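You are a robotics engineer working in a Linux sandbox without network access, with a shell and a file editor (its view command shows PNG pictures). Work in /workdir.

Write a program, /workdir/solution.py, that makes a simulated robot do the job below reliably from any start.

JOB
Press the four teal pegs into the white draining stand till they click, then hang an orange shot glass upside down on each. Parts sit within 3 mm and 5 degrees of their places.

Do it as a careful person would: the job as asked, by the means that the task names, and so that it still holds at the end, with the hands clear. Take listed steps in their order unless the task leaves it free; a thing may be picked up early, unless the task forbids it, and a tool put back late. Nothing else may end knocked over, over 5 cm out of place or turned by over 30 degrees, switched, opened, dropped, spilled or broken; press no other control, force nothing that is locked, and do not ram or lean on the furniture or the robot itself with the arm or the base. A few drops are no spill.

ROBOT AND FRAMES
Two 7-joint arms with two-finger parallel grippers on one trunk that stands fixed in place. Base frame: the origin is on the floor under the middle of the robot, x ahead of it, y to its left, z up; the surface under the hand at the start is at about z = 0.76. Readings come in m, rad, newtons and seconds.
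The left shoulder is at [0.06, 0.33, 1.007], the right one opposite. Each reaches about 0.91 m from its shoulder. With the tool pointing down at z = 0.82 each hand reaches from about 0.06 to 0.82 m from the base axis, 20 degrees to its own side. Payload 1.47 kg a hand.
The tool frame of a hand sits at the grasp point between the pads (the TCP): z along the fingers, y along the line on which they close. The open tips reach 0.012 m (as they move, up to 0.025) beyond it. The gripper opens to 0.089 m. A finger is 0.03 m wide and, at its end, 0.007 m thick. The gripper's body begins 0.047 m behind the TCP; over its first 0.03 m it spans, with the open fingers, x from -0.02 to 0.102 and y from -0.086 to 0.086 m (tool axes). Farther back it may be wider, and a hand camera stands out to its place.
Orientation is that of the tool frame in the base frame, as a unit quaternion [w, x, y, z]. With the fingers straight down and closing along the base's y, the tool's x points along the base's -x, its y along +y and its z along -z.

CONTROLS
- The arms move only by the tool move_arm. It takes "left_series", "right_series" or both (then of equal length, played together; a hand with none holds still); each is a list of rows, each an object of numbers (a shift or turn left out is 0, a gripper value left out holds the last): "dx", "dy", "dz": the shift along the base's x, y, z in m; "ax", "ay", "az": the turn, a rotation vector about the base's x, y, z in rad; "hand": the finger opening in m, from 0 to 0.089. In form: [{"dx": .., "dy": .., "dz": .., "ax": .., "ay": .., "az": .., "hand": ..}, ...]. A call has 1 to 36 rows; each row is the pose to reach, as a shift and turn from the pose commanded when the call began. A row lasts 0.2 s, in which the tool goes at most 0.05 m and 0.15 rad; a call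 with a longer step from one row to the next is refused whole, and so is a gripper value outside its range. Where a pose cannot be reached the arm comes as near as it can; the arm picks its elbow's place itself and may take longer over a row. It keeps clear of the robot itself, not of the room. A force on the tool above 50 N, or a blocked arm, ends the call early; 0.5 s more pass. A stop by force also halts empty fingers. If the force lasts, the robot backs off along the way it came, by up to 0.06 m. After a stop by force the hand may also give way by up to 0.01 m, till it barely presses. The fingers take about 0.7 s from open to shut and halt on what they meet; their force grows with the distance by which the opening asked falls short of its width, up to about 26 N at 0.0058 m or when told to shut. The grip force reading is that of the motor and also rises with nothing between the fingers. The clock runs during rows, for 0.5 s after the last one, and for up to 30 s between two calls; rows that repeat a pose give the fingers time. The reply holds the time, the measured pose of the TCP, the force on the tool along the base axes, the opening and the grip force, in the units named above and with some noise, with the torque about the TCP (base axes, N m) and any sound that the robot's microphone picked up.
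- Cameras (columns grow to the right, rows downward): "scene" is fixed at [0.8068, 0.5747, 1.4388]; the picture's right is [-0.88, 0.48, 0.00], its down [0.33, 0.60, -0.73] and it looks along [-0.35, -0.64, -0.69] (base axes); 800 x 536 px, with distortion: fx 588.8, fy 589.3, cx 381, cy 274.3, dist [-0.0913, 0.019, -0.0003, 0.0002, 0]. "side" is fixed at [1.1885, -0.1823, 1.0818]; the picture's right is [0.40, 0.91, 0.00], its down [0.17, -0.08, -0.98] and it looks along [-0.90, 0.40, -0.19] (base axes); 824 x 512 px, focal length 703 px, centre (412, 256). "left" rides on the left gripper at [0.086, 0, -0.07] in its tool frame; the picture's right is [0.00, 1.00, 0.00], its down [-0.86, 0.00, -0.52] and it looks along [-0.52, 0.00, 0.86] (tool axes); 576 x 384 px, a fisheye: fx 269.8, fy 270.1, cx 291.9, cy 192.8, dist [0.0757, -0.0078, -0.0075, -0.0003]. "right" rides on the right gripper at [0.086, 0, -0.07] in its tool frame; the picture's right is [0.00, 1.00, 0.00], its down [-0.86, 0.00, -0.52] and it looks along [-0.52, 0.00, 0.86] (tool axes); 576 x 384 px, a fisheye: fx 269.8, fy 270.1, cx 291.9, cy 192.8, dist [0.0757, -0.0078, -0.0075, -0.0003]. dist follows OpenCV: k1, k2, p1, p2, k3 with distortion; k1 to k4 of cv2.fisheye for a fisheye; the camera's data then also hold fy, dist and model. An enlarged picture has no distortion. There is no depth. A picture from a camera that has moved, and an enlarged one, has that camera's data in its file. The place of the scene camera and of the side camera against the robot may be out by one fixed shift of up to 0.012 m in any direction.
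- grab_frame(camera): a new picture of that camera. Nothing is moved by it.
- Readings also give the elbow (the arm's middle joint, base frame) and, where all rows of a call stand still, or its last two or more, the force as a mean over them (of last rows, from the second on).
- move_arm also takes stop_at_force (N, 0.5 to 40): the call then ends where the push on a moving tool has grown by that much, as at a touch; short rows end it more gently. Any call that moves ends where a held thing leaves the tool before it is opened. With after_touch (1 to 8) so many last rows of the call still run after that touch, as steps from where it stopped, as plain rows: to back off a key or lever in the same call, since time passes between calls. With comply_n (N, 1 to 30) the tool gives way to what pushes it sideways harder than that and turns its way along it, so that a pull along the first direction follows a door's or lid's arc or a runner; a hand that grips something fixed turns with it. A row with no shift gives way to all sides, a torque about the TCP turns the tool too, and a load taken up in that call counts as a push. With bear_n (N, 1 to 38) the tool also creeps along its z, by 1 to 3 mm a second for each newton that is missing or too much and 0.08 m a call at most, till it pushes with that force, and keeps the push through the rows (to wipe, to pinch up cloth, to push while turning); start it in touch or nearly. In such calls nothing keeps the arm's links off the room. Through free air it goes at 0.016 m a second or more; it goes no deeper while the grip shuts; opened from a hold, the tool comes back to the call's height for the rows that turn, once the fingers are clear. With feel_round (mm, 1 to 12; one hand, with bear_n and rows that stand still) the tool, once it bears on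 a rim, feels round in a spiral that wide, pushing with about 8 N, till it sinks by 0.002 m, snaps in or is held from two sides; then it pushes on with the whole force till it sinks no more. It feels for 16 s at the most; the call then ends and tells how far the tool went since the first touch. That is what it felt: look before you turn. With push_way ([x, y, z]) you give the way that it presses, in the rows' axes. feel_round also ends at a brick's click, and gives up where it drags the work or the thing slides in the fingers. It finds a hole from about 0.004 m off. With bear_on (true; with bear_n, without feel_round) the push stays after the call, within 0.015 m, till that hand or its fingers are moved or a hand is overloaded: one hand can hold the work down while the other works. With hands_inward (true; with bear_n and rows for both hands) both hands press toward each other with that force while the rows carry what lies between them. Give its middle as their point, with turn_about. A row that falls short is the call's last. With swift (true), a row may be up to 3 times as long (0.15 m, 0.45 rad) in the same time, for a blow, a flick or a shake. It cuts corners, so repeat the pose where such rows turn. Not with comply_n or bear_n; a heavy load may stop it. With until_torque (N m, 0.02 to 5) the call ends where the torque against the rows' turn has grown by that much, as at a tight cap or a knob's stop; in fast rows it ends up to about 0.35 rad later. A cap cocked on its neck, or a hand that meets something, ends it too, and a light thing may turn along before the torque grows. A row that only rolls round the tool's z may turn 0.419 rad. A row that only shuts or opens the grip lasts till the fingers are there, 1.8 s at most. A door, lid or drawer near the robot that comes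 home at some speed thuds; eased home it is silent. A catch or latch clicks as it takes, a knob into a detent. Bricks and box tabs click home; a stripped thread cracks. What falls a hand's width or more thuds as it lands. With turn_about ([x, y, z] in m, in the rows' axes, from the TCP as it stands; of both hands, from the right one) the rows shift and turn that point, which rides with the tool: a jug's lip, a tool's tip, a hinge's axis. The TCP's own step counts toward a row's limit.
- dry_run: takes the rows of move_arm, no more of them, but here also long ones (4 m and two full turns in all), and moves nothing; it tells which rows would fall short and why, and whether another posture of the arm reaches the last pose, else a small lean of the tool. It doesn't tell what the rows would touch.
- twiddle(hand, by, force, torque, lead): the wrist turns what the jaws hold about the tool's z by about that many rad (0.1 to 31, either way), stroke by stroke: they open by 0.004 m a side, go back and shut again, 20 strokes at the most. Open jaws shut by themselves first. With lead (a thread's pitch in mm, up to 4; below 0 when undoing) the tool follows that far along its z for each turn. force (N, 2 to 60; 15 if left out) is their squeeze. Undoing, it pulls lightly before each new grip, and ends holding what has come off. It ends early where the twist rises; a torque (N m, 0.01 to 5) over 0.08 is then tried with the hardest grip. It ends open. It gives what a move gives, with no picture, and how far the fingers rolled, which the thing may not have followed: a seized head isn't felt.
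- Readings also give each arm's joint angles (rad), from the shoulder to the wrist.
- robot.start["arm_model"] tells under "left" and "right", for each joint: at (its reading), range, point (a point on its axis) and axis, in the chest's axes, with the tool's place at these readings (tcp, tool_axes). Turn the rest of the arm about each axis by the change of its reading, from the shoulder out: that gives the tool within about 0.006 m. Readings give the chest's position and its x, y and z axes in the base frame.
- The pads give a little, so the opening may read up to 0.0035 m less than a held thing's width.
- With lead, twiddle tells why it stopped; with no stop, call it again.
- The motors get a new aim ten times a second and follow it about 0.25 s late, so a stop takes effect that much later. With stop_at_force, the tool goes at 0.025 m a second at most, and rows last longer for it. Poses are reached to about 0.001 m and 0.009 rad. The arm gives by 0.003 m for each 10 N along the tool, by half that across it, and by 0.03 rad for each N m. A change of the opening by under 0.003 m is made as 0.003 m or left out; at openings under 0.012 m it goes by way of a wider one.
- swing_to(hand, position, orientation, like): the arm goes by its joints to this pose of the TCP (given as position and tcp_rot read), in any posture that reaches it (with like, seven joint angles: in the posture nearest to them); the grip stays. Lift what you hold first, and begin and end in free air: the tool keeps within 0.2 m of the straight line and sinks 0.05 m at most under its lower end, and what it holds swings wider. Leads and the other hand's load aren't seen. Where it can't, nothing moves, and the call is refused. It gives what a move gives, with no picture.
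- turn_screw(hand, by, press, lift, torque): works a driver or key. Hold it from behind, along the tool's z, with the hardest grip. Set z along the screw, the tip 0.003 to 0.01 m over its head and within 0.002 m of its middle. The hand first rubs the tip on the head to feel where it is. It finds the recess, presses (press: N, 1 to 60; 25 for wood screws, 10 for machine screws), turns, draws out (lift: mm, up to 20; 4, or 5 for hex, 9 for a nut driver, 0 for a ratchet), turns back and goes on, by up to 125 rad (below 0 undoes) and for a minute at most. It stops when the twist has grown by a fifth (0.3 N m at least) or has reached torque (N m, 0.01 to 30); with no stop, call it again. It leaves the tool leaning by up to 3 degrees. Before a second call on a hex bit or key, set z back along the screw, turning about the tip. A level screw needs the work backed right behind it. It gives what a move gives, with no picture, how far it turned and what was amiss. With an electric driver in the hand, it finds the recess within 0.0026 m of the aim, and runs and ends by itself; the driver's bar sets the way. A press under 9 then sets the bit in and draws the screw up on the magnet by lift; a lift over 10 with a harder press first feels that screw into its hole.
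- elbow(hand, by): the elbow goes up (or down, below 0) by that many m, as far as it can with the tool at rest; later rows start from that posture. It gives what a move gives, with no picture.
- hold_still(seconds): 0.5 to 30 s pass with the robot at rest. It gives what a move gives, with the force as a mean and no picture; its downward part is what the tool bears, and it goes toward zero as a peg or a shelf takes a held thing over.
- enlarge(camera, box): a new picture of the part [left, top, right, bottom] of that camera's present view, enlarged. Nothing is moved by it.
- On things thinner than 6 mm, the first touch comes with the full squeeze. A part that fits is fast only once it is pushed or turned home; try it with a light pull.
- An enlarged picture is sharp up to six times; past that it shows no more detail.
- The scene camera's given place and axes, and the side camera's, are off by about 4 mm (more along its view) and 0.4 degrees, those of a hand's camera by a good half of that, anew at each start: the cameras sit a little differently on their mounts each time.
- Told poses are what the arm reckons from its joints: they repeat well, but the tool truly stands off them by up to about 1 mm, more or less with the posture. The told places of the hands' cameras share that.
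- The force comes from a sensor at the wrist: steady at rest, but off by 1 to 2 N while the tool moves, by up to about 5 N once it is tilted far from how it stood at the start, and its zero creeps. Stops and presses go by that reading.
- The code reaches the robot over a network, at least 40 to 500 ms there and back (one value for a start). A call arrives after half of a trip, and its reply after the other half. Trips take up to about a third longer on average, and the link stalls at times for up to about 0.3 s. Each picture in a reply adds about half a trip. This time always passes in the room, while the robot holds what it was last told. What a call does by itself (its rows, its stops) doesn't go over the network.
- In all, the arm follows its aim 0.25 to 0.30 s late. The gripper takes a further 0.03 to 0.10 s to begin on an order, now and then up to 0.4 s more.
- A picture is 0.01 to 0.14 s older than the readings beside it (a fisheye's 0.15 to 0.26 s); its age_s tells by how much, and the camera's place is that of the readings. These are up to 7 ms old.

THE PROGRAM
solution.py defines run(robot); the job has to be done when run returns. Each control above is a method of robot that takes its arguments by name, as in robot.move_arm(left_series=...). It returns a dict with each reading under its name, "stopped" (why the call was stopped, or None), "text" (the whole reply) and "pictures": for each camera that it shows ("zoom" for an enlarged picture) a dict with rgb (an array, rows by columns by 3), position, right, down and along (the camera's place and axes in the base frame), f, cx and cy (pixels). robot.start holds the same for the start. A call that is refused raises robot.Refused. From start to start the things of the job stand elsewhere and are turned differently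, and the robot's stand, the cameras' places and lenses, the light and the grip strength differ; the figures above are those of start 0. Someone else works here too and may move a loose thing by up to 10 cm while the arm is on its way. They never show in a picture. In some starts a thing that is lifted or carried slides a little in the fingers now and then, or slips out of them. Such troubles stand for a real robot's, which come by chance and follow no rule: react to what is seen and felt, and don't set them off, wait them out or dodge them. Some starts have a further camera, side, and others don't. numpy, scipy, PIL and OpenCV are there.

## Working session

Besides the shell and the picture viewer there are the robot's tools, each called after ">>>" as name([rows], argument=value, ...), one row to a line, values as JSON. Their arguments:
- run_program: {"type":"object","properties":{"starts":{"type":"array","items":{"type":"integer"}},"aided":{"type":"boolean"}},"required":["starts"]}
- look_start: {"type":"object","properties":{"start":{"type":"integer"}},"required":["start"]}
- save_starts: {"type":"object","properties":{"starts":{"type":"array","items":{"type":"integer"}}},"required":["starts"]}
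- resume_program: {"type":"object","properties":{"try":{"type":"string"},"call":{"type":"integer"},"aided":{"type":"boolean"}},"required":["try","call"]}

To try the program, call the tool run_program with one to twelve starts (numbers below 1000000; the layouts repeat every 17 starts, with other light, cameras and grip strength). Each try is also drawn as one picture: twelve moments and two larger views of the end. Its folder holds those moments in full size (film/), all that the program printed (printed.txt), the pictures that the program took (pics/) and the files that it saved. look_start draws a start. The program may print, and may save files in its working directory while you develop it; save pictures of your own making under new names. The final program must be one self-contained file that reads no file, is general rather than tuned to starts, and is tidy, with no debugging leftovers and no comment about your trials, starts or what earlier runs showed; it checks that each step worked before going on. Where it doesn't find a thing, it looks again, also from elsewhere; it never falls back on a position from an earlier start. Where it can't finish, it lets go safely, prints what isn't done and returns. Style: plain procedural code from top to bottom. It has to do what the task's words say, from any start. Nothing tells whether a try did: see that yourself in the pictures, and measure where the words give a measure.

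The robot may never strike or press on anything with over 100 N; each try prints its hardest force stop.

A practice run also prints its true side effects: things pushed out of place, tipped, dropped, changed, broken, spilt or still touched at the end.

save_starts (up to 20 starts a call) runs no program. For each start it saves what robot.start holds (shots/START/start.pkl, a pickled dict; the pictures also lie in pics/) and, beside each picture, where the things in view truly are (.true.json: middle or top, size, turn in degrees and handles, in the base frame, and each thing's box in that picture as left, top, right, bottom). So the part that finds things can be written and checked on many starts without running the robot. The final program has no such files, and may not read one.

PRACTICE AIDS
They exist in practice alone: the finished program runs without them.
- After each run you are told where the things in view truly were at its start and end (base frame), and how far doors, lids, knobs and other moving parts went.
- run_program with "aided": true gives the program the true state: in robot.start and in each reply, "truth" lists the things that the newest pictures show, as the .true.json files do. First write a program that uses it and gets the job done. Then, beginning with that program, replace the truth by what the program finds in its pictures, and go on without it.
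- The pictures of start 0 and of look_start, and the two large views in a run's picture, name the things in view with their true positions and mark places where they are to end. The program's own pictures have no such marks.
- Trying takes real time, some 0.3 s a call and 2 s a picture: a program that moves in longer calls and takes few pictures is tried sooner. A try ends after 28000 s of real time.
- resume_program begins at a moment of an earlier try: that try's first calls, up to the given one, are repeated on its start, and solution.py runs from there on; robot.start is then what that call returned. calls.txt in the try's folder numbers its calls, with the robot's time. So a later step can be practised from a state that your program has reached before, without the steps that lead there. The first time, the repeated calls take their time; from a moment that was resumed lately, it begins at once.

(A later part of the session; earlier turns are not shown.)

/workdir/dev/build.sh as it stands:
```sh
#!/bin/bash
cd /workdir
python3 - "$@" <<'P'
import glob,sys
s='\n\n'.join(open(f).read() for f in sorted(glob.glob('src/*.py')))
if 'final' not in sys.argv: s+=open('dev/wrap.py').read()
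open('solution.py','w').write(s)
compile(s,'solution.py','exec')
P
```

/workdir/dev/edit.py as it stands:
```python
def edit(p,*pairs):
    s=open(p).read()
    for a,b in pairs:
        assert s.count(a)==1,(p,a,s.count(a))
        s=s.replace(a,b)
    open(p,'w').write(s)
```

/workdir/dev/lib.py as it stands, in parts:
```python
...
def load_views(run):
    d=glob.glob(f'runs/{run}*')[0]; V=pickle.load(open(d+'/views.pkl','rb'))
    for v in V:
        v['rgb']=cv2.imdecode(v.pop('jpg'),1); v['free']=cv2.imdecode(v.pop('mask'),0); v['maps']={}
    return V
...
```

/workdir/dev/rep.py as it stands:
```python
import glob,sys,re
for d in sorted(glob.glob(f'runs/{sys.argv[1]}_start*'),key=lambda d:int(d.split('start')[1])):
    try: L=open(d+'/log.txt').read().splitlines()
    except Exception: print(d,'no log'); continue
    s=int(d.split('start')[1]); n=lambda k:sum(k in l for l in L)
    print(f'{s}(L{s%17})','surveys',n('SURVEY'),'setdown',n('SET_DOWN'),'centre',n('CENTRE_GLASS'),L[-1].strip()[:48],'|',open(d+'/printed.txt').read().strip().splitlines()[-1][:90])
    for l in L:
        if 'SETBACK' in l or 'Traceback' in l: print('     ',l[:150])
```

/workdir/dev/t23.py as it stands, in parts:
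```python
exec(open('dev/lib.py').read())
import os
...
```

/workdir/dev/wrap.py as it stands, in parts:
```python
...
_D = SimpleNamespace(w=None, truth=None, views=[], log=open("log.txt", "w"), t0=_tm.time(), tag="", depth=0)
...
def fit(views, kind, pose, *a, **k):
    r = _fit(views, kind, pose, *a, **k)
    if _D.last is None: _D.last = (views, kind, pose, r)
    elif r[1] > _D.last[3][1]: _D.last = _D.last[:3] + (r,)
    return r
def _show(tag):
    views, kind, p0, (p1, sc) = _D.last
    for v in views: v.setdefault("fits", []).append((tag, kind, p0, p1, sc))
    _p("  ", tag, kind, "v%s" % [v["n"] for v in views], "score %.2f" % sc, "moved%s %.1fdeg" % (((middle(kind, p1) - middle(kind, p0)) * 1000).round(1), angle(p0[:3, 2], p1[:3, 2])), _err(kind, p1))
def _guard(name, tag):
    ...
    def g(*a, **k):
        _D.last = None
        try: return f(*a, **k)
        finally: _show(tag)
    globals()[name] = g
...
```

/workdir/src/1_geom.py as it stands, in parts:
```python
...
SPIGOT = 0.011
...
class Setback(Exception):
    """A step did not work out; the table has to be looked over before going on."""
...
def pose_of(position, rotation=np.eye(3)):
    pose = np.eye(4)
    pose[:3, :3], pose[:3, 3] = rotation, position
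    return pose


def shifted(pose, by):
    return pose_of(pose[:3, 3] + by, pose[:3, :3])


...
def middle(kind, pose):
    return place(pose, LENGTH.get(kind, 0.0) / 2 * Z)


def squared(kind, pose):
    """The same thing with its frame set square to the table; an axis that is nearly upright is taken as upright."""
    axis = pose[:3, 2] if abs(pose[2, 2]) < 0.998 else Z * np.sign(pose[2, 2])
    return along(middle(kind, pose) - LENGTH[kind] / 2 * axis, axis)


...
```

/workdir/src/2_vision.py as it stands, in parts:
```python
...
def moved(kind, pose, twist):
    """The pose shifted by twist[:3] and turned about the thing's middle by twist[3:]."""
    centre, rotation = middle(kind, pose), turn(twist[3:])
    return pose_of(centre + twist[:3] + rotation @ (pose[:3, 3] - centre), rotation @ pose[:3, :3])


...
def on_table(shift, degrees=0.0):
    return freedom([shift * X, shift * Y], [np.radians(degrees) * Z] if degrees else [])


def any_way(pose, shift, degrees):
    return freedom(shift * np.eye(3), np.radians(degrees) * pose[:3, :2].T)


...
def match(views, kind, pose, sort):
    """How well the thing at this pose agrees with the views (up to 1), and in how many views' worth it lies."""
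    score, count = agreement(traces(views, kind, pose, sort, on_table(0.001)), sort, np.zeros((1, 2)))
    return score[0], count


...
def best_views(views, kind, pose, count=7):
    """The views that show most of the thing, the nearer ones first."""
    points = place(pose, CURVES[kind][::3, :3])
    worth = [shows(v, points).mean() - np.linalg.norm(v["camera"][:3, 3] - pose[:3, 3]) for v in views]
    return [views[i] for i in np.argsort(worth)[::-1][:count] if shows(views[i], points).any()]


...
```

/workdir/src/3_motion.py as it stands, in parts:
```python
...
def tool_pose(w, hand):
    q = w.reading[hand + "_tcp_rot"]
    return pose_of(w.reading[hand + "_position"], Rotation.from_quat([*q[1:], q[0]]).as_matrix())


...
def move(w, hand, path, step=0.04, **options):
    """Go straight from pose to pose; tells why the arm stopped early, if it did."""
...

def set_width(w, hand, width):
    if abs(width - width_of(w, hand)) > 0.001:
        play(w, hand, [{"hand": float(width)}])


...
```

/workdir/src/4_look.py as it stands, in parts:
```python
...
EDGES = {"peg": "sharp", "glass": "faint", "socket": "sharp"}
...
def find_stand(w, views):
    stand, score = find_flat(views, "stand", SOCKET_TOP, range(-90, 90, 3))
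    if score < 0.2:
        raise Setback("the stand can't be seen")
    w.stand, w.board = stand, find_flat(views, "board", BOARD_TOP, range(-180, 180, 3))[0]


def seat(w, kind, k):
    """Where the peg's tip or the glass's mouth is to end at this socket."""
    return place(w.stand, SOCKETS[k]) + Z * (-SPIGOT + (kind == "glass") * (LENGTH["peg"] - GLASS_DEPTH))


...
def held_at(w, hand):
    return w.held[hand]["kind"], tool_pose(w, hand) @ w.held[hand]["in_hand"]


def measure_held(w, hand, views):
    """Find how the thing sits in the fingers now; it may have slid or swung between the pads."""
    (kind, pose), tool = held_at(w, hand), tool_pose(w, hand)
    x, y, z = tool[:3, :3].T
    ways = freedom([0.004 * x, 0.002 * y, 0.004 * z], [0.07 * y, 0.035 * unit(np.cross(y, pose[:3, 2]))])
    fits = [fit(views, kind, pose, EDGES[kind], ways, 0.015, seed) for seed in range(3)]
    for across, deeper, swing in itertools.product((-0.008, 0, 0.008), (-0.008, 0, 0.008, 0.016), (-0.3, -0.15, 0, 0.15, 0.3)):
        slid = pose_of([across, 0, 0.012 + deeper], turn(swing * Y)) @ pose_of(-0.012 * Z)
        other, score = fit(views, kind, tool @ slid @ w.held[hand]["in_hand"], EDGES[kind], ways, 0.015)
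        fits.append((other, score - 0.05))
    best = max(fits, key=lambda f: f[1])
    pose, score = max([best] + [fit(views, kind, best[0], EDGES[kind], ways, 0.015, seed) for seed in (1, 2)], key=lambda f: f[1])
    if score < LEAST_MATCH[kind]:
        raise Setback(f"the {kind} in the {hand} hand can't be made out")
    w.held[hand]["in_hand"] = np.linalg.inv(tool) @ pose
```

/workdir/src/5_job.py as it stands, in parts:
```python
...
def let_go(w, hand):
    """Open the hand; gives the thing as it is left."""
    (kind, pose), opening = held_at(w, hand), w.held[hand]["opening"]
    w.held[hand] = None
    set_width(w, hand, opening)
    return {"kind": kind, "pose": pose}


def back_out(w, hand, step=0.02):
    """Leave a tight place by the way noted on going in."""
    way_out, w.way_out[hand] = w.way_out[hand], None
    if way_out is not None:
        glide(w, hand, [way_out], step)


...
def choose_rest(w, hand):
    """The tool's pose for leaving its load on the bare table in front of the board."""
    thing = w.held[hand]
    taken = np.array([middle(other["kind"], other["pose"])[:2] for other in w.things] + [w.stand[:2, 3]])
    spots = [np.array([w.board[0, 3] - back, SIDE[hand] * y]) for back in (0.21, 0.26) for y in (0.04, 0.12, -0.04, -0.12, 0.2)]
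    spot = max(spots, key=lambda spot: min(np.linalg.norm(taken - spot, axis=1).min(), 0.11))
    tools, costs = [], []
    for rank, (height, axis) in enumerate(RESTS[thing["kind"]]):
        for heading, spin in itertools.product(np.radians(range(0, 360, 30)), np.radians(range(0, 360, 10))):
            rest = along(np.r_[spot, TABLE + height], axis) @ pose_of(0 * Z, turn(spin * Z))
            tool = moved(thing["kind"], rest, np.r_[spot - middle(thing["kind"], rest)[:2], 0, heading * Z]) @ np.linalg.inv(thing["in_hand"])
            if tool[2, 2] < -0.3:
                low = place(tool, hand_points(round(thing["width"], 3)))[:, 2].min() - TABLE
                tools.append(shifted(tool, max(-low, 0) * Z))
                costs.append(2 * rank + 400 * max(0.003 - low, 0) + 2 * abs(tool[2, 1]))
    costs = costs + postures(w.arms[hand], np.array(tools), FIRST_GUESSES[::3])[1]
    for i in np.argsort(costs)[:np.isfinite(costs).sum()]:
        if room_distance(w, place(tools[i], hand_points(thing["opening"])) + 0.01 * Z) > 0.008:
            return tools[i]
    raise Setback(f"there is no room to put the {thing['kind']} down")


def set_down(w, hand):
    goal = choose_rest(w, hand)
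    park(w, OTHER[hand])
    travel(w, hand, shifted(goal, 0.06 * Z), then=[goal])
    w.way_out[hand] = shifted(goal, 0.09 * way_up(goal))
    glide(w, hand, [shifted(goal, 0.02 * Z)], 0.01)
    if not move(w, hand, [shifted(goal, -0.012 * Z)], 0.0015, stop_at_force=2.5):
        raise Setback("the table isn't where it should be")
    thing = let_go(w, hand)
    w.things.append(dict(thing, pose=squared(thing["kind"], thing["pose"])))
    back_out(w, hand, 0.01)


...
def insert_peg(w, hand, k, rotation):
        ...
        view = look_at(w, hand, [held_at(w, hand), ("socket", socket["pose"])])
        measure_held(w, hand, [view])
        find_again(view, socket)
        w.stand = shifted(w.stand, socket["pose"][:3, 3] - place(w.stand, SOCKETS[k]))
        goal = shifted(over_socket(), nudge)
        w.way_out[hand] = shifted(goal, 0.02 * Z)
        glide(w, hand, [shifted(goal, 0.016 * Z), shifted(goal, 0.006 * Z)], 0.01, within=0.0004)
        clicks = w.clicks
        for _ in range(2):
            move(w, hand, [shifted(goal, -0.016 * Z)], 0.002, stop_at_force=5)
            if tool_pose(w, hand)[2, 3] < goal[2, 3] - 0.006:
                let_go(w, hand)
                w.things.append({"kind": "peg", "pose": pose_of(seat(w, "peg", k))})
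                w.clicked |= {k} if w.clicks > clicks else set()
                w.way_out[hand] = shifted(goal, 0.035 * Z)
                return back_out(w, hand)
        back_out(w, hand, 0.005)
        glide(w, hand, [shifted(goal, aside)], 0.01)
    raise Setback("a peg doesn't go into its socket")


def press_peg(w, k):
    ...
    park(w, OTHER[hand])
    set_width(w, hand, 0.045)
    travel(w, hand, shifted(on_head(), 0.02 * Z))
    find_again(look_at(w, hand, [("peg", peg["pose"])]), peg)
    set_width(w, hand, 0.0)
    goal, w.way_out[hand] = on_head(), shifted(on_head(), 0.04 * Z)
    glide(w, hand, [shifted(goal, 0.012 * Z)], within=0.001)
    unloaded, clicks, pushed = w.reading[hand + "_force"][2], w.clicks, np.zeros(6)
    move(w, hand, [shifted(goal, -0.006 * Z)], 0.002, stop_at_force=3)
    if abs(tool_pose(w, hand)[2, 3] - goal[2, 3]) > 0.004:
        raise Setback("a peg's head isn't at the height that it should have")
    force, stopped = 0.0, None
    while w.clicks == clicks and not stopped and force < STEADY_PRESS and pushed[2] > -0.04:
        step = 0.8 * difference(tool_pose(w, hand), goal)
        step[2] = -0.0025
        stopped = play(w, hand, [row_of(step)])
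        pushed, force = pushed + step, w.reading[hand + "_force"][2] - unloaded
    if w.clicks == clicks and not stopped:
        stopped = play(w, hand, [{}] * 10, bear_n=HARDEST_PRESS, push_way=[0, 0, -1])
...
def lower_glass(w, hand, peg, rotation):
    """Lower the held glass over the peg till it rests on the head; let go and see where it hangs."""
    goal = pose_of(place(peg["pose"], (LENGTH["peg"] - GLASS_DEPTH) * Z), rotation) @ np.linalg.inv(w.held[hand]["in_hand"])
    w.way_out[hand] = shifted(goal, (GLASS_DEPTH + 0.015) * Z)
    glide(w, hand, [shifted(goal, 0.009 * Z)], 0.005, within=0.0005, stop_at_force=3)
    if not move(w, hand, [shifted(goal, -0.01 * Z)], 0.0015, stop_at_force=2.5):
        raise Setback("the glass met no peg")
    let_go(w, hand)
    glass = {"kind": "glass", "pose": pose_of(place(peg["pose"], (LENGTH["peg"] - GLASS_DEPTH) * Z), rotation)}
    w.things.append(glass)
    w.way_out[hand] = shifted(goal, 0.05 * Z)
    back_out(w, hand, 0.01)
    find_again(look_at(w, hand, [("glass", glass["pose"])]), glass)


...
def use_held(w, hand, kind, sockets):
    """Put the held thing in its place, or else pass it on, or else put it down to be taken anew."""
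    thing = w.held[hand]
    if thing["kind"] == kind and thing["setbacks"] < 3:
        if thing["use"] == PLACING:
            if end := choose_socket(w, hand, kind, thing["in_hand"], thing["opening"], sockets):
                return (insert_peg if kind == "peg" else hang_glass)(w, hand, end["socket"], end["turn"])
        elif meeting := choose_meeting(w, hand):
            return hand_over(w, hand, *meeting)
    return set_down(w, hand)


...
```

```bash
cd /workdir && cat > /tmp/p.py <<'E'
exec(open('dev/edit.py').read())
edit('src/4_look.py',('score - 0.05))','score - 0.1 / len(views)))'))
edit('src/3_motion.py',('''def set_width(''','''def touch_down(w, hand, goal, force):
    """Go down till something is touched, and on once more if that is early; gives the height over the goal."""
    for _ in range(2):
        if not move(w, hand, [shifted(goal, -0.01 * Z)], 0.0015, stop_at_force=force):
            raise Setback(f"the {hand} hand feels nothing where it should")
        height = tool_pose(w, hand)[2, 3] - goal[2, 3]
        if height < 0.0035:
            break
    return height


def set_width('''))
edit('src/5_job.py',
('''    """The tool's pose for leaving its load on the bare table in front of the board."""''',
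 '''    """The poses of the tool and of its load for leaving that on the bare table in front of the board."""'''),
('''    tools, costs = [], []
''','''    tools, rests, costs = [], [], []
'''),
('''            tool = moved(thing["kind"], rest, np.r_[spot - middle(thing["kind"], rest)[:2], 0, heading * Z]) @ np.linalg.inv(thing["in_hand"])
''','''            rest = moved(thing["kind"], rest, np.r_[spot - middle(thing["kind"], rest)[:2], 0, heading * Z])
            tool = rest @ np.linalg.inv(thing["in_hand"])
'''),
('''                costs.append(2 * rank''','''                rests.append(squared(thing["kind"], rest))
                costs.append(2 * rank'''),
('''            return tools[i]
    raise Setback(f"there is no room''','''            return tools[i], rests[i]
    raise Setback(f"there is no room'''),
('''    goal = choose_rest(w, hand)
''','''    kind, (goal, rest) = w.held[hand]["kind"], choose_rest(w, hand)
'''),
('''    if not move(w, hand, [shifted(goal, -0.012 * Z)], 0.0015, stop_at_force=2.5):
        raise Setback("the table isn't where it should be")
    thing = let_go(w, hand)
    w.things.append(dict(thing, pose=squared(thing["kind"], thing["pose"])))
''','''    touch_down(w, hand, goal, 2.5)
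    let_go(w, hand)
    w.things.append({"kind": kind, "pose": rest})
'''),
('''    """Open the hand; gives the thing as it is left."""
    (kind, pose), opening = held_at(w, hand), w.held[hand]["opening"]
    w.held[hand] = None
    set_width(w, hand, opening)
    return {"kind": kind, "pose": pose}
''','''    thing, w.held[hand] = w.held[hand], None
    set_width(w, hand, thing["opening"])
'''),
('''        for _ in range(2):
            move(w, hand, [shifted(goal, -0.016 * Z)], 0.002, stop_at_force=5)
            if tool_pose(w, hand)[2, 3] < goal[2, 3] - 0.006:
                let_go(w, hand)
                w.things.append({"kind": "peg", "pose": pose_of(seat(w, "peg", k))})
                w.clicked |= {k} if w.clicks > clicks else set()
                w.way_out[hand] = shifted(goal, 0.035 * Z)
                return back_out(w, hand)
''','''        if touch_down(w, hand, shifted(goal, (0.002 - SPIGOT) * Z), 5) < 0.0035:
            let_go(w, hand)
            w.things.append({"kind": "peg", "pose": pose_of(seat(w, "peg", k))})
            w.clicked |= {k} if w.clicks > clicks else set()
            w.way_out[hand] = shifted(goal, 0.035 * Z)
            return back_out(w, hand)
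'''),
('''    move(w, hand, [shifted(goal, -0.006 * Z)], 0.002, stop_at_force=3)
    if abs(tool_pose(w, hand)[2, 3] - goal[2, 3]) > 0.004:
''','''    if abs(touch_down(w, hand, goal, 3)) > 0.0045:
'''),
('''    if not move(w, hand, [shifted(goal, -0.01 * Z)], 0.0015, stop_at_force=2.5):
        raise Setback("the glass met no peg")
''','''    touch_down(w, hand, goal, 2.5)
'''),
('thing["setbacks"] < 3','thing["setbacks"] < 2'))
edit('dev/wrap.py',('''def _show(tag):
    views, kind, p0, (p1, sc) = _D.last
''','''def _show(tag, *a):
    views, kind, p0, (p1, sc) = _D.last
    if tag == "held" and _D.w.held[a[1]]: p1 = held_at(_D.w, a[1])[1]; sc = match(views, kind, p1, EDGES[kind])[0]
'''),('finally: _show(tag)','finally: _show(tag, *a)'))
E
python3 /tmp/p.py; dev/build.sh; cat > dev/t24.py <<'E'
exec(open('dev/lib.py').read())
import re
for run in sys.argv[1:]:
    V=load_views(run)[-30:]; L=[l for l in open(glob.glob(f'runs/{run}/log.txt')[0]) if 'STOCK' in l][-1]
    w=SimpleNamespace(); find_stand(w,V); out=[]
    for k in range(4):
        peg,glass=(pose_of(seat(w,kind,k)) for kind in('peg','glass')); near=best_views(V,'glass',glass,10)
        g,s=fit(near,'glass',glass,'faint',np.vstack([on_table(0.005),any_way(glass,0.001,2)[2:]]))
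        out.append('g%.2f(%.1f) p%.2f'%(s,1000*np.linalg.norm((g-glass)[:2,3]),fit(near,'peg',peg,'teal',on_table(0.003))[1]))
    print(run,L[L.index('clicked'):].strip(),' | '.join(out),flush=True)
E
export OMP_NUM_THREADS=1; (python3 dev/t24.py 010_start3 010_start15 010_start14 012_start18 012_start20 & python3 dev/t24.py 012_start21 012_start23 012_start26 012_start30 012_start33; wait)
```

```text
012_start21 clicked {0, 1, 2, 3} g0.56(1.4) p0.14 | g0.55(0.7) p0.15 | g0.55(0.6) p0.17 | g0.54(0.7) p0.16
010_start3 clicked {0, 2, 3} g0.13(7.2) p0.62 | g0.04(2.3) p0.00 | g0.12(11.4) p0.63 | g0.11(9.2) p0.62
010_start15 clicked {0, 1} g0.15(9.7) p0.57 | g0.10(9.8) p0.59 | g0.04(2.5) p0.00 | g0.09(5.2) p0.00
012_start23 clicked {0, 1, 2, 3} g0.62(0.5) p0.14 | g0.61(0.8) p0.17 | g0.59(0.3) p0.19 | g0.60(0.5) p0.18
010_start14 clicked {0, 1} g0.13(9.4) p0.55 | g0.09(10.2) p0.59 | g0.03(2.3) p0.00 | g0.13(9.2) p0.57
012_start26 clicked {0, 1, 2, 3} g0.59(0.4) p0.12 | g0.58(0.5) p0.14 | g0.57(0.4) p0.15 | g0.56(0.6) p0.15
012_start30 clicked {0, 1, 2, 3} g0.60(1.1) p0.14 | g0.59(1.6) p0.20 | g0.56(0.8) p0.19 | g0.55(1.3) p0.18
012_start18 clicked {0, 1, 2, 3} g0.59(0.9) p0.14 | g0.58(0.8) p0.15 | g0.56(0.2) p0.16 | g0.57(0.7) p0.14
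012_start33 clicked {0, 1, 2, 3} g0.55(1.3) p0.13 | g0.56(0.5) p0.16 | g0.56(1.0) p0.17 | g0.55(0.3) p0.15
012_start20 clicked {0, 1, 2, 3} g0.59(1.7) p0.16 | g0.59(0.6) p0.21 | g0.57(1.2) p0.23 | g0.58(0.9) p0.18
```

```bash
cd /workdir && sed -i 's/        if score > 0.4:\r\?$/        if score > 0.33:/' src/4_look.py && grep -n "score > 0.33" src/4_look.py && dev/build.sh && rm -rf runs/010_start*/pics runs/012_start*/pics runs/008* runs/009*/pics; du -sh runs
```

```text
86:        if score > 0.33:
858M	runs
```

>>> run_program(starts=[48,49,39,25,27,28,34,36], aided=true)

```text
start 48: the program ran to its end; ended at 892 s after 638 calls; force stops 0; side effects: none; picture: runs/013_start48/film.png
truly, at the start (base frame, m): orange shot glass middle [0.54, 0.151, 0.781], turned -169.0 degrees; orange shot glass middle [0.595, -0.032, 0.801], turned -90.0 degrees; orange shot glass middle [0.595, -0.108, 0.801], turned -90.0 degrees; orange shot glass middle [0.595, -0.184, 0.801], turned -90.0 degrees; teal peg middle [0.694, 0.124, 0.772], turned 148.0 degrees; teal peg middle [0.682, 0.076, 0.781], turned 85.0 degrees; teal peg middle [0.669, -0.108, 0.811], turned -90.0 degrees; teal peg middle [0.669, -0.184, 0.811], turned -90.0 degrees; kitchen scale tare button middle [0.594, 0.295, 0.779], slid to -0.0 (shut 0.0, open 0.002)
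truly, at the end (base frame, m): orange shot glass middle [0.766, -0.184, 0.835], turned 126.0 degrees; orange shot glass middle [0.765, -0.108, 0.835], turned 113.0 degrees; orange shot glass middle [0.765, -0.032, 0.835], turned 60.0 degrees; orange shot glass middle [0.766, 0.044, 0.835], turned 50.0 degrees; teal peg middle [0.765, -0.184, 0.819], turned 89.0 degrees; teal peg middle [0.765, -0.032, 0.819], turned -103.0 degrees; teal peg middle [0.765, 0.044, 0.819], turned -69.0 degrees; teal peg middle [0.765, -0.108, 0.819], turned -90.0 degrees; kitchen scale tare button middle [0.594, 0.295, 0.779], slid to -0.0 (shut 0.0, open 0.002); kitchen scale middle [0.68, 0.35, 0.769], turned -90.0 degrees
truly, parts that move: kitchen scale tare button slides from 0 (shut) to 2 (open) mm: -0 at the start, -0 to -0 on the way, -0 at the end; spare carton front wall turns from 0 (shut) to 90 (open) degrees: -0 at the start, -0 to -0 on the way, -0 at the end; spare carton top flap turns from 0 (shut) to 100 (open) degrees: -0 at the start, -0 to -0 on the way, -0 at the end; spare carton lid turns from 0 (shut) to 100 (open) degrees: -0 at the start, -0 to -0 on the way, -0 at the end; ink pad lid turns from 0 (shut) to 180 (open) degrees: 180 at the start, 180 to 180 on the way, 180 at the end
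All four pegs are home and bear their glasses.

start 49: the program ran to its end; ended at 872 s after 562 calls; force stops 0; side effects: none; picture: runs/013_start49/film.png
truly, at the start (base frame, m): orange shot glass middle [0.595, 0.044, 0.801], turned -90.0 degrees; orange shot glass middle [0.581, -0.041, 0.801], turned 158.0 degrees; orange shot glass middle [0.595, -0.108, 0.801], turned -90.0 degrees; orange shot glass middle [0.595, -0.184, 0.801], turned -90.0 degrees; teal peg middle [0.695, 0.075, 0.778], turned 41.0 degrees; teal peg middle [0.686, 0.131, 0.772], turned 41.0 degrees; teal peg middle [0.669, -0.108, 0.811], turned -90.0 degrees; teal peg middle [0.669, -0.184, 0.811], turned -90.0 degrees; grey work board middle [0.69, -0.07, 0.771], turned -90.0 degrees; kitchen scale tare button middle [0.594, 0.295, 0.779], slid to -0.0 (shut 0.0, open 0.002)
truly, at the end (base frame, m): orange shot glass middle [0.765, 0.044, 0.835], turned 80.0 degrees; orange shot glass middle [0.766, -0.109, 0.835], turned -138.0 degrees; orange shot glass middle [0.765, -0.184, 0.835], turned 100.0 degrees; orange shot glass middle [0.765, -0.032, 0.835], turned 50.0 degrees; teal peg middle [0.765, -0.032, 0.819], turned -78.0 degrees; teal peg middle [0.765, 0.044, 0.819], turned -81.0 degrees; teal peg middle [0.765, -0.108, 0.819], turned -89.0 degrees; teal peg middle [0.765, -0.184, 0.819], turned -100.0 degrees; kitchen scale tare button middle [0.594, 0.295, 0.779], slid to -0.0 (shut 0.0, open 0.002); kitchen scale middle [0.68, 0.35, 0.769], turned -90.0 degrees
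truly, parts that move: kitchen scale tare button slides from 0 (shut) to 2 (open) mm: -0 at the start, -0 to -0 on the way, -0 at the end; spare carton front wall turns from 0 (shut) to 90 (open) degrees: -0 at the start, -0 to -0 on the way, -0 at the end; spare carton top flap turns from 0 (shut) to 100 (open) degrees: -0 at the start, -0 to -0 on the way, -0 at the end; spare carton lid turns from 0 (shut) to 100 (open) degrees: -0 at the start, -0 to -0 on the way, -0 at the end; ink pad lid turns from 0 (shut) to 180 (open) degrees: 180 at the start, 180 to 180 on the way, 180 at the end
All four pegs are home and bear their glasses.

start 39: the program ran to its end; ended at 813 s after 566 calls; force stops 0; side effects: none; picture: runs/013_start39/film.png
truly, at the start (base frame, m): orange shot glass middle [0.507, 0.171, 0.801], turned 153.0 degrees; orange shot glass middle [0.524, 0.085, 0.801], turned -169.0 degrees; orange shot glass middle [0.545, -0.008, 0.801], turned -90.0 degrees; orange shot glass middle [0.545, -0.084, 0.801], turned -90.0 degrees; teal peg middle [0.617, 0.175, 0.781], turned 170.0 degrees; teal peg middle [0.619, 0.068, 0.811], turned -90.0 degrees; teal peg middle [0.619, -0.008, 0.811], turned -90.0 degrees; teal peg middle [0.619, -0.084, 0.811], turned -90.0 degrees; kitchen scale tare button middle [0.544, 0.395, 0.779], slid to -0.0 (shut 0.0, open 0.002); kitchen scale middle [0.63, 0.45, 0.769], turned -90.0 degrees; grey work board middle [0.64, 0.03, 0.771], turned -90.0 degrees
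truly, at the end (base frame, m): orange shot glass middle [0.715, -0.083, 0.835], turned -13.0 degrees; orange shot glass middle [0.716, 0.144, 0.835], turned 159.0 degrees; orange shot glass middle [0.715, 0.068, 0.835], turned 70.0 degrees; orange shot glass middle [0.715, -0.008, 0.835], turned 122.0 degrees; teal peg middle [0.715, -0.008, 0.819], turned -178.0 degrees; teal peg middle [0.715, -0.084, 0.819], turned -110.0 degrees; teal peg middle [0.715, 0.068, 0.819], turned -81.0 degrees; teal peg middle [0.715, 0.144, 0.819], turned -60.0 degrees; kitchen scale tare button middle [0.544, 0.395, 0.779], slid to -0.0 (shut 0.0, open 0.002); kitchen scale middle [0.63, 0.45, 0.769], turned -90.0 degrees; round tray middle [0.66, -0.43, 0.772], turned -90.0 degrees
truly, parts that move: kitchen scale tare button slides from 0 (shut) to 2 (open) mm: -0 at the start, -0 to -0 on the way, -0 at the end; spare carton front wall turns from 0 (shut) to 90 (open) degrees: -0 at the start, -0 to -0 on the way, -0 at the end; spare carton top flap turns from 0 (shut) to 100 (open) degrees: -0 at the start, -0 to -0 on the way, -0 at the end; spare carton lid turns from 0 (shut) to 100 (open) degrees: -0 at the start, -0 to -0 on the way, -0 at the end; ink pad lid turns from 0 (shut) to 180 (open) degrees: 180 at the start, 180 to 180 on the way, 180 at the end
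Setback: a glass isn't where it was.
All four pegs are home and bear their glasses.

start 25: the program ran to its end; ended at 659 s after 484 calls; force stops 0; side effects: none; picture: runs/013_start25/film.png
truly, at the start (base frame, m): orange shot glass middle [0.574, 0.18, 0.801], turned 16.0 degrees; orange shot glass middle [0.556, 0.098, 0.801], turned 149.0 degrees; orange shot glass middle [0.595, -0.008, 0.801], turned -90.0 degrees; orange shot glass middle [0.595, -0.084, 0.801], turned -90.0 degrees; teal peg middle [0.669, 0.144, 0.811], turned -90.0 degrees; teal peg middle [0.669, 0.068, 0.811], turned -90.0 degrees; teal peg middle [0.669, -0.008, 0.811], turned -90.0 degrees; teal peg middle [0.669, -0.084, 0.811], turned -90.0 degrees; kitchen scale tare button middle [0.594, 0.395, 0.779], slid to -0.0 (shut 0.0, open 0.002); grey work board middle [0.69, 0.03, 0.771], turned -90.0 degrees
truly, at the end (base frame, m): orange shot glass middle [0.766, -0.086, 0.835], turned 54.0 degrees; orange shot glass middle [0.765, 0.144, 0.835], turned -169.0 degrees; orange shot glass middle [0.766, 0.068, 0.835], turned 50.0 degrees; orange shot glass middle [0.765, -0.008, 0.835], turned 120.0 degrees; teal peg middle [0.765, 0.144, 0.819], turned -90.0 degrees; teal peg middle [0.765, 0.068, 0.819], turned -80.0 degrees; teal peg middle [0.765, -0.008, 0.819], turned -90.0 degrees; teal peg middle [0.765, -0.084, 0.819], turned -101.0 degrees; kitchen scale tare button middle [0.594, 0.395, 0.779], slid to -0.0 (shut 0.0, open 0.002); kitchen scale middle [0.68, 0.45, 0.769], turned -90.0 degrees; round tray middle [0.71, -0.43, 0.772], turned -90.0 degrees
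truly, parts that move: kitchen scale tare button slides from 0 (shut) to 2 (open) mm: -0 at the start, -0 to -0 on the way, -0 at the end; spare carton front wall turns from 0 (shut) to 90 (open) degrees: -0 at the start, -0 to -0 on the way, -0 at the end; spare carton top flap turns from 0 (shut) to 100 (open) degrees: -0 at the start, -0 to -0 on the way, -0 at the end; spare carton lid turns from 0 (shut) to 100 (open) degrees: -0 at the start, -0 to -0 on the way, -0 at the end; ink pad lid turns from 0 (shut) to 180 (open) degrees: 180 at the start, 180 to 180 on the way, 180 at the end
All four pegs are home and bear their glasses.

start 27: the program ran to its end; ended at 918 s after 522 calls; force stops 0; side effects: none; picture: runs/013_start27/film.png
truly, at the start (base frame, m): orange shot glass middle [0.499, 0.063, 0.781], turned 113.0 degrees; orange shot glass middle [0.595, 0.018, 0.801], turned -90.0 degrees; orange shot glass middle [0.595, -0.058, 0.801], turned -90.0 degrees; orange shot glass middle [0.595, -0.134, 0.801], turned -90.0 degrees; teal peg middle [0.652, 0.167, 0.772], turned 97.0 degrees; teal peg middle [0.669, 0.018, 0.811], turned -90.0 degrees; teal peg middle [0.669, -0.058, 0.811], turned -90.0 degrees; teal peg middle [0.669, -0.134, 0.811], turned -90.0 degrees; kitchen scale tare button middle [0.594, 0.345, 0.779], slid to -0.0 (shut 0.0, open 0.002); kitchen scale middle [0.68, 0.4, 0.769], turned -90.0 degrees; grey work board middle [0.69, -0.02, 0.771], turned -90.0 degrees
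truly, at the end (base frame, m): orange shot glass middle [0.766, -0.135, 0.835], turned -55.0 degrees; orange shot glass middle [0.767, 0.018, 0.835], turned 60.0 degrees; orange shot glass middle [0.766, -0.058, 0.835], turned 100.0 degrees; orange shot glass middle [0.766, 0.094, 0.835], turned 40.0 degrees; teal peg middle [0.766, -0.134, 0.819], turned 111.0 degrees; teal peg middle [0.766, 0.018, 0.819], turned -80.0 degrees; teal peg middle [0.766, 0.094, 0.819], turned -60.0 degrees; teal peg middle [0.766, -0.058, 0.819], turned -80.0 degrees; kitchen scale tare button middle [0.594, 0.345, 0.779], slid to -0.0 (shut 0.0, open 0.002); kitchen scale middle [0.68, 0.4, 0.769], turned -90.0 degrees; round tray middle [0.71, -0.48, 0.772], turned -90.0 degrees
truly, parts that move: kitchen scale tare button slides from 0 (shut) to 2 (open) mm: -0 at the start, -0 to -0 on the way, -0 at the end; spare carton front wall turns from 0 (shut) to 90 (open) degrees: -0 at the start, -0 to -0 on the way, -0 at the end; spare carton top flap turns from 0 (shut) to 100 (open) degrees: -0 at the start, -0 to -0 on the way, -0 at the end; spare carton lid turns from 0 (shut) to 100 (open) degrees: -0 at the start, -0 to -0 on the way, -0 at the end; ink pad lid turns from 0 (shut) to 180 (open) degrees: 180 at the start, 180 to 180 on the way, 180 at the end
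All four pegs are home and bear their glasses.

start 28: the program ran to its end; ended at 799 s after 541 calls; force stops 0; side effects: none; picture: runs/013_start28/film.png
truly, at the start (base frame, m): orange shot glass middle [0.595, 0.044, 0.801], turned -90.0 degrees; orange shot glass middle [0.575, -0.025, 0.801], turned -54.0 degrees; orange shot glass middle [0.595, -0.108, 0.801], turned -90.0 degrees; orange shot glass middle [0.595, -0.184, 0.801], turned -90.0 degrees; teal peg middle [0.682, 0.087, 0.777], turned 171.0 degrees; teal peg middle [0.669, -0.032, 0.811], turned -90.0 degrees; teal peg middle [0.669, -0.108, 0.811], turned -90.0 degrees; teal peg middle [0.669, -0.184, 0.811], turned -90.0 degrees; grey work board middle [0.69, -0.07, 0.771], turned -90.0 degrees; round tray middle [0.71, -0.53, 0.772], turned -90.0 degrees; white draining stand middle [0.765, -0.07, 0.779], turned -90.0 degrees; measuring jug middle [0.91, -0.2, 0.832], turned -100.0 degrees; kitchen scale tare button middle [0.594, 0.295, 0.779], slid to -0.0 (shut 0.0, open 0.002)
truly, at the end (base frame, m): orange shot glass middle [0.765, -0.032, 0.835], turned 60.0 degrees; orange shot glass middle [0.766, -0.184, 0.835], turned 64.0 degrees; orange shot glass middle [0.765, -0.108, 0.835], turned 110.0 degrees; orange shot glass middle [0.765, 0.044, 0.835], turned 50.0 degrees; teal peg middle [0.765, -0.032, 0.819], turned -111.0 degrees; teal peg middle [0.765, -0.108, 0.819], turned -100.0 degrees; teal peg middle [0.765, 0.044, 0.819], turned -72.0 degrees; teal peg middle [0.765, -0.184, 0.819], turned -100.0 degrees; kitchen scale tare button middle [0.594, 0.295, 0.779], slid to -0.0 (shut 0.0, open 0.002); kitchen scale middle [0.68, 0.35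, 0.769], turned -90.0 degrees
truly, parts that move: kitchen scale tare button slides from 0 (shut) to 2 (open) mm: -0 at the start, -0 to -0 on the way, -0 at the end; spare carton front wall turns from 0 (shut) to 90 (open) degrees: -0 at the start, -0 to -0 on the way, -0 at the end; spare carton top flap turns from 0 (shut) to 100 (open) degrees: -0 at the start, -0 to -0 on the way, -0 at the end; spare carton lid turns from 0 (shut) to 100 (open) degrees: -0 at the start, -0 to -0 on the way, -0 at the end; ink pad lid turns from 0 (shut) to 180 (open) degrees: 180 at the start, 180 to 180 on the way, 180 at the end
All four pegs are home and bear their glasses.

start 34: the program ran to its end; ended at 679 s after 494 calls; force stops 0; side effects: none; picture: runs/013_start34/film.png
truly, at the start (base frame, m): orange shot glass middle [0.482, 0.243, 0.781], turned 80.0 degrees; orange shot glass middle [0.503, 0.169, 0.781], turned -94.0 degrees; orange shot glass middle [0.595, 0.042, 0.801], turned -90.0 degrees; orange shot glass middle [0.595, -0.034, 0.801], turned -90.0 degrees; teal peg middle [0.692, 0.24, 0.777], turned 41.0 degrees; teal peg middle [0.669, 0.118, 0.811], turned -90.0 degrees; teal peg middle [0.669, 0.042, 0.811], turned -90.0 degrees; teal peg middle [0.669, -0.034, 0.811], turned -90.0 degrees
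truly, at the end (base frame, m): orange shot glass middle [0.766, -0.034, 0.835], turned 64.0 degrees; orange shot glass middle [0.765, 0.042, 0.835], turned -132.0 degrees; orange shot glass middle [0.766, 0.118, 0.835], turned 65.0 degrees; orange shot glass middle [0.766, 0.194, 0.835], turned 80.0 degrees; teal peg middle [0.766, -0.034, 0.819], turned -153.0 degrees; teal peg middle [0.766, 0.118, 0.819], turned -90.0 degrees; teal peg middle [0.766, 0.194, 0.819], turned -69.0 degrees; teal peg middle [0.766, 0.042, 0.819], turned -90.0 degrees; kitchen scale tare button middle [0.594, 0.445, 0.779], slid to -0.0 (shut 0.0, open 0.002); round tray middle [0.71, -0.38, 0.772], turned -90.0 degrees; kitchen scale middle [0.68, 0.5, 0.769], turned -90.0 degrees
truly, parts that move: kitchen scale tare button slides from 0 (shut) to 2 (open) mm: -0 at the start, -0 to -0 on the way, -0 at the end; spare carton front wall turns from 0 (shut) to 90 (open) degrees: -0 at the start, -0 to -0 on the way, -0 at the end; spare carton top flap turns from 0 (shut) to 100 (open) degrees: -0 at the start, -0 to -0 on the way, -0 at the end; spare carton lid turns from 0 (shut) to 100 (open) degrees: -0 at the start, -0 to -0 on the way, -0 at the end; ink pad lid turns from 0 (shut) to 180 (open) degrees: 180 at the start, 180 to 180 on the way, 180 at the end
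All four pegs are home and bear their glasses.

start 36: the program ran to its end; ended at 768 s after 520 calls; force stops 0; side effects: none; picture: runs/013_start36/film.png
truly, at the start (base frame, m): orange shot glass middle [0.606, 0.209, 0.781], turned -178.0 degrees; orange shot glass middle [0.566, 0.027, 0.801], turned 131.0 degrees; orange shot glass middle [0.595, -0.058, 0.801], turned -90.0 degrees; orange shot glass middle [0.595, -0.134, 0.801], turned -90.0 degrees; teal peg middle [0.682, 0.2, 0.772], turned 117.0 degrees; teal peg middle [0.669, 0.018, 0.811], turned -90.0 degrees; teal peg middle [0.669, -0.058, 0.811], turned -90.0 degrees; teal peg middle [0.669, -0.134, 0.811], turned -90.0 degrees; kitchen scale tare button middle [0.594, 0.345, 0.779], slid to -0.0 (shut 0.0, open 0.002); grey work board middle [0.69, -0.02, 0.771], turned -90.0 degrees
truly, at the end (base frame, m): orange shot glass middle [0.767, -0.134, 0.835], turned 153.0 degrees; orange shot glass middle [0.765, 0.018, 0.835], turned -161.0 degrees; orange shot glass middle [0.766, -0.058, 0.835], turned 110.0 degrees; orange shot glass middle [0.766, 0.094, 0.835], turned 40.0 degrees; teal peg middle [0.766, -0.134, 0.819], turned 129.0 degrees; teal peg middle [0.766, 0.094, 0.819], turned -80.0 degrees; teal peg middle [0.766, 0.018, 0.819], turned -70.0 degrees; teal peg middle [0.766, -0.058, 0.819], turned -80.0 degrees; kitchen scale tare button middle [0.594, 0.345, 0.779], slid to -0.0 (shut 0.0, open 0.002); kitchen scale middle [0.68, 0.4, 0.769], turned -90.0 degrees; round tray middle [0.71, -0.48, 0.772], turned -90.0 degrees
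truly, parts that move: kitchen scale tare button slides from 0 (shut) to 2 (open) mm: -0 at the start, -0 to -0 on the way, -0 at the end; spare carton front wall turns from 0 (shut) to 90 (open) degrees: -0 at the start, -0 to -0 on the way, -0 at the end; spare carton top flap turns from 0 (shut) to 100 (open) degrees: -0 at the start, -0 to -0 on the way, -0 at the end; spare carton lid turns from 0 (shut) to 100 (open) degrees: -0 at the start, -0 to -0 on the way, -0 at the end; ink pad lid turns from 0 (shut) to 180 (open) degrees: 180 at the start, 180 to 180 on the way, 180 at the end
All four pegs are home and bear their glasses.
```

```bash
cd /workdir && python3 dev/rep.py 013 2>&1 | head -120
```

```text
25(L8) surveys 2 setdown 0 centre 0 658.7 END real 844 cpu 85 mem 288 | All four pegs are home and bear their glasses.
27(L10) surveys 2 setdown 0 centre 0 917.6 END real 1089 cpu 101 mem 281 | All four pegs are home and bear their glasses.
28(L11) surveys 2 setdown 1 centre 1 798.9 END real 1006 cpu 102 mem 283 | All four pegs are home and bear their glasses.
34(L0) surveys 2 setdown 0 centre 0 678.6 END real 873 cpu 98 mem 282 | All four pegs are home and bear their glasses.
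36(L2) surveys 2 setdown 0 centre 1 767.5 END real 951 cpu 97 mem 281 | All four pegs are home and bear their glasses.
39(L5) surveys 3 setdown 0 centre 0 812.7 END real 1013 cpu 122 mem 287 | All four pegs are home and bear their glasses.
       451.2 SETBACK a glass isn't where it was
48(L14) surveys 3 setdown 1 centre 2 891.5 END real 1072 cpu 115 mem 280 | All four pegs are home and bear their glasses.
49(L15) surveys 2 setdown 2 centre 0 872.0 END real 1070 cpu 126 mem 279 | All four pegs are home and bear their glasses.
```

```bash
cd /workdir && python3 dev/stat.py 013 2>&1 | head -80; wc -l src/*.py dev/wrap.py; cat dev/build.sh
```

```text
('again', 'glass', 1) 110 score [0.08 0.54 0.68] moved [0.5 1.5 9.1] deg [0.  1.1] errxy [ 0.8  1.6 34.5]
('again', 'peg', 1) 136 score [0.39 0.56 0.81] moved [0.5 1.2 3.1] deg [0.1 1.6] errxy [0.8 1.4 2.6]
('again', 'socket', 1) 35 score [0.61 0.64 0.78] moved [0.5 1.3 1.6] deg [0. 0.] errxy [0.8 1.2 1.5]
('held', 'glass', 1) 96 score [0.5  0.51 0.63] moved [1.2 2.5 7.6] deg [1.8 3.4] errxy [1.  1.7 2.8]
('held', 'glass', 2) 64 score [0.42 0.44 0.54] moved [1.1 2.5 3.2] deg [1.6 4.1] errxy [0.9 2.1 3.5]
('held', 'peg', 1) 80 score [0.35 0.48 0.74] moved [0.7 1.6 3.3] deg [1.2 4.5] errxy [0.8 1.7 3.4]
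('held', 'peg', 2) 18 score [0.42 0.45 0.58] moved [0.9 2.5 5.1] deg [2.5 3.3] errxy [1.2 2.2 2.3]
{'SURVEY': 18, 'STOCK': 18, 'PICK': 69, 'INSERT_PEG': 32, 'PRESS_PEG': 32, 'blocked': 11, 'HAND_OVER': 41, 'HANG_GLASS': 32, 'SET_DOWN': 4, 'CENTRE_GLASS': 4, 'SETBACK': 1}
snaps [ 0  0  0  1  1  1  3  4  4  4  5 16 16 17 18 19 19 19 20 20 20 21 21 22
 22 22 22 24 25 25 26 38]
013_start25 INSERT_PEG touch 2  273.6    #213
013_start25 PRESS_PEG 294.9    #234 move_arm ['right'] ['heard: snap', 'stopped in row 10 (right hand): the arm was blocked; the commanded pose is now the measured one'] F [-0.2, 0.2, -0.1] [-
013_start27 PICK 130.8    again peg v[31] score 0.39 moved[0.7 0.  0. ] 0.1deg err[ 0.2 -0.8  0.1] tilt89/88
013_start27 PICK 141.7    held peg v[32] score 0.35 moved[-1.6 -0.5 -0.8] 1.2deg err[-1.5 -0.5 -0.6] tilt88/88
013_start27 HAND_OVER 151.9    held peg v[33] score 0.37 moved[ 0.9 -0.2 -0.3] 0.3deg err[-0.5  0.2 -1.3] tilt70/71
013_start27 INSERT_PEG touch 2  197.6    #104
013_start27 INSERT_PEG touch 3  211.2    #112
013_start27 INSERT_PEG touch 4  213.9    #113
013_start27 INSERT_PEG touch 5  227.7    #121
013_start27 PRESS_PEG 256.2    #141 move_arm ['right'] ['heard: snap', 'stopped in row 10 (right hand): the arm was blocked; the commanded pose is now the measured one'] F [0.3, -0.2, -0.4] [-
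013_start27 PRESS_PEG 390.8    #224 move_arm ['left'] ['heard: snap', 'stopped in row 10 (left hand): the arm was blocked; the commanded pose is now the measured one'] F [0.2, 0.0, 0.0] [-0.2,
013_start27 PRESS_PEG 456.7    #266 move_arm ['left'] ['heard: snap', 'stopped in row 10 (left hand): the arm was blocked; the commanded pose is now the measured one'] F [0.4, 0.1, 0.5] [0.2, 
013_start28 INSERT_PEG touch 2  235.9    #167
013_start28 PRESS_PEG 387.1    #269 move_arm ['left'] ['heard: snap', 'stopped in row 10 (left hand): the arm was blocked; the commanded pose is now the measured one'] F [-1.8, 0.6, 4.0] [0.0,
013_start34 PRESS_PEG 180.5    #126 move_arm ['right'] ['heard: snap', 'stopped in row 10 (right hand): the arm was blocked; the commanded pose is now the measured one'] F [0.0, -0.6, -0.2] [-
013_start34 PRESS_PEG 289.9    #213 move_arm ['left'] ['heard: snap', 'stopped in row 10 (left hand): the arm was blocked; the commanded pose is now the measured one'] F [-2.5, -0.1, 3.6] [0.7
013_start34 HANG_GLASS 605.1    held glass v[93] score 0.59 moved[ 1.2 -0.6 -4.9] 0.9deg err[-0.1  0.5  1.2] tilt179/179
013_start36 PRESS_PEG 194.2    #126 move_arm ['right'] ['heard: snap', 'stopped in row 10 (right hand): the arm was blocked; the commanded pose is now the measured one'] F [-0.1, -0.3, -0.1] [
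013_start36 PRESS_PEG 307.8    #212 move_arm ['left'] ['heard: snap', 'stopped in row 10 (left hand): the arm was blocked; the commanded pose is now the measured one'] F [0.0, -0.2, 0.7] [0.4,
013_start39 INSERT_PEG touch 2  178.0    #123
013_start39 INSERT_PEG touch 2  326.1    #227
013_start39 INSERT_PEG touch 3  337.8    #235
013_start39 PRESS_PEG 360.2    #255 move_arm ['right'] ['heard: snap', 'stopped in row 10 (right hand): the arm was blocked; the commanded pose is now the measured one'] F [-0.2, 0.1, 0.2] [-0
013_start39 SETBACK 451.2    again glass v[67] score 0.08 moved[7.4 5.3 0. ] 0.0deg err[-28.5  19.4   0.4] tilt0/0
013_start48 HAND_OVER 139.9    held peg v[36, 37] score 0.45 moved[ 3.3 -0.8  3.8] 2.7deg err[ 2.2 -0.6  2.1] tilt69/69
013_start48 PRESS_PEG 231.7    #164 move_arm ['right'] ['heard: snap', 'stopped in row 10 (right hand): the arm was blocked; the commanded pose is now the measured one'] F [0.0, 0.3, -0.6] [-3
013_start48 SET_DOWN touch 2  331.0    #229
013_start48 HANG_GLASS 628.0    held glass v[91] score 0.62 moved[-2.2  1.8 -4.9] 0.6deg err[-0.1  1.  -2.1] tilt179/179
013_start48 PICK 657.7    held glass v[95] score 0.77 moved[ 0.   0.2 -7.6] 1.9deg err[-0.3  1.  -0.9] tilt2/2
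  150 src/1_geom.py
  361 src/2_vision.py
  228 src/3_motion.py
  148 src/4_look.py
  453 src/5_job.py
  112 dev/wrap.py
 1452 total
#!/bin/bash
cd /workdir
python3 - "$@" <<'P'
import glob,sys
s='\n\n'.join(open(f).read() for f in sorted(glob.glob('src/*.py')))
if 'final' not in sys.argv: s+=open('dev/wrap.py').read()
open('solution.py','w').write(s)
compile(s,'solution.py','exec')
P
```

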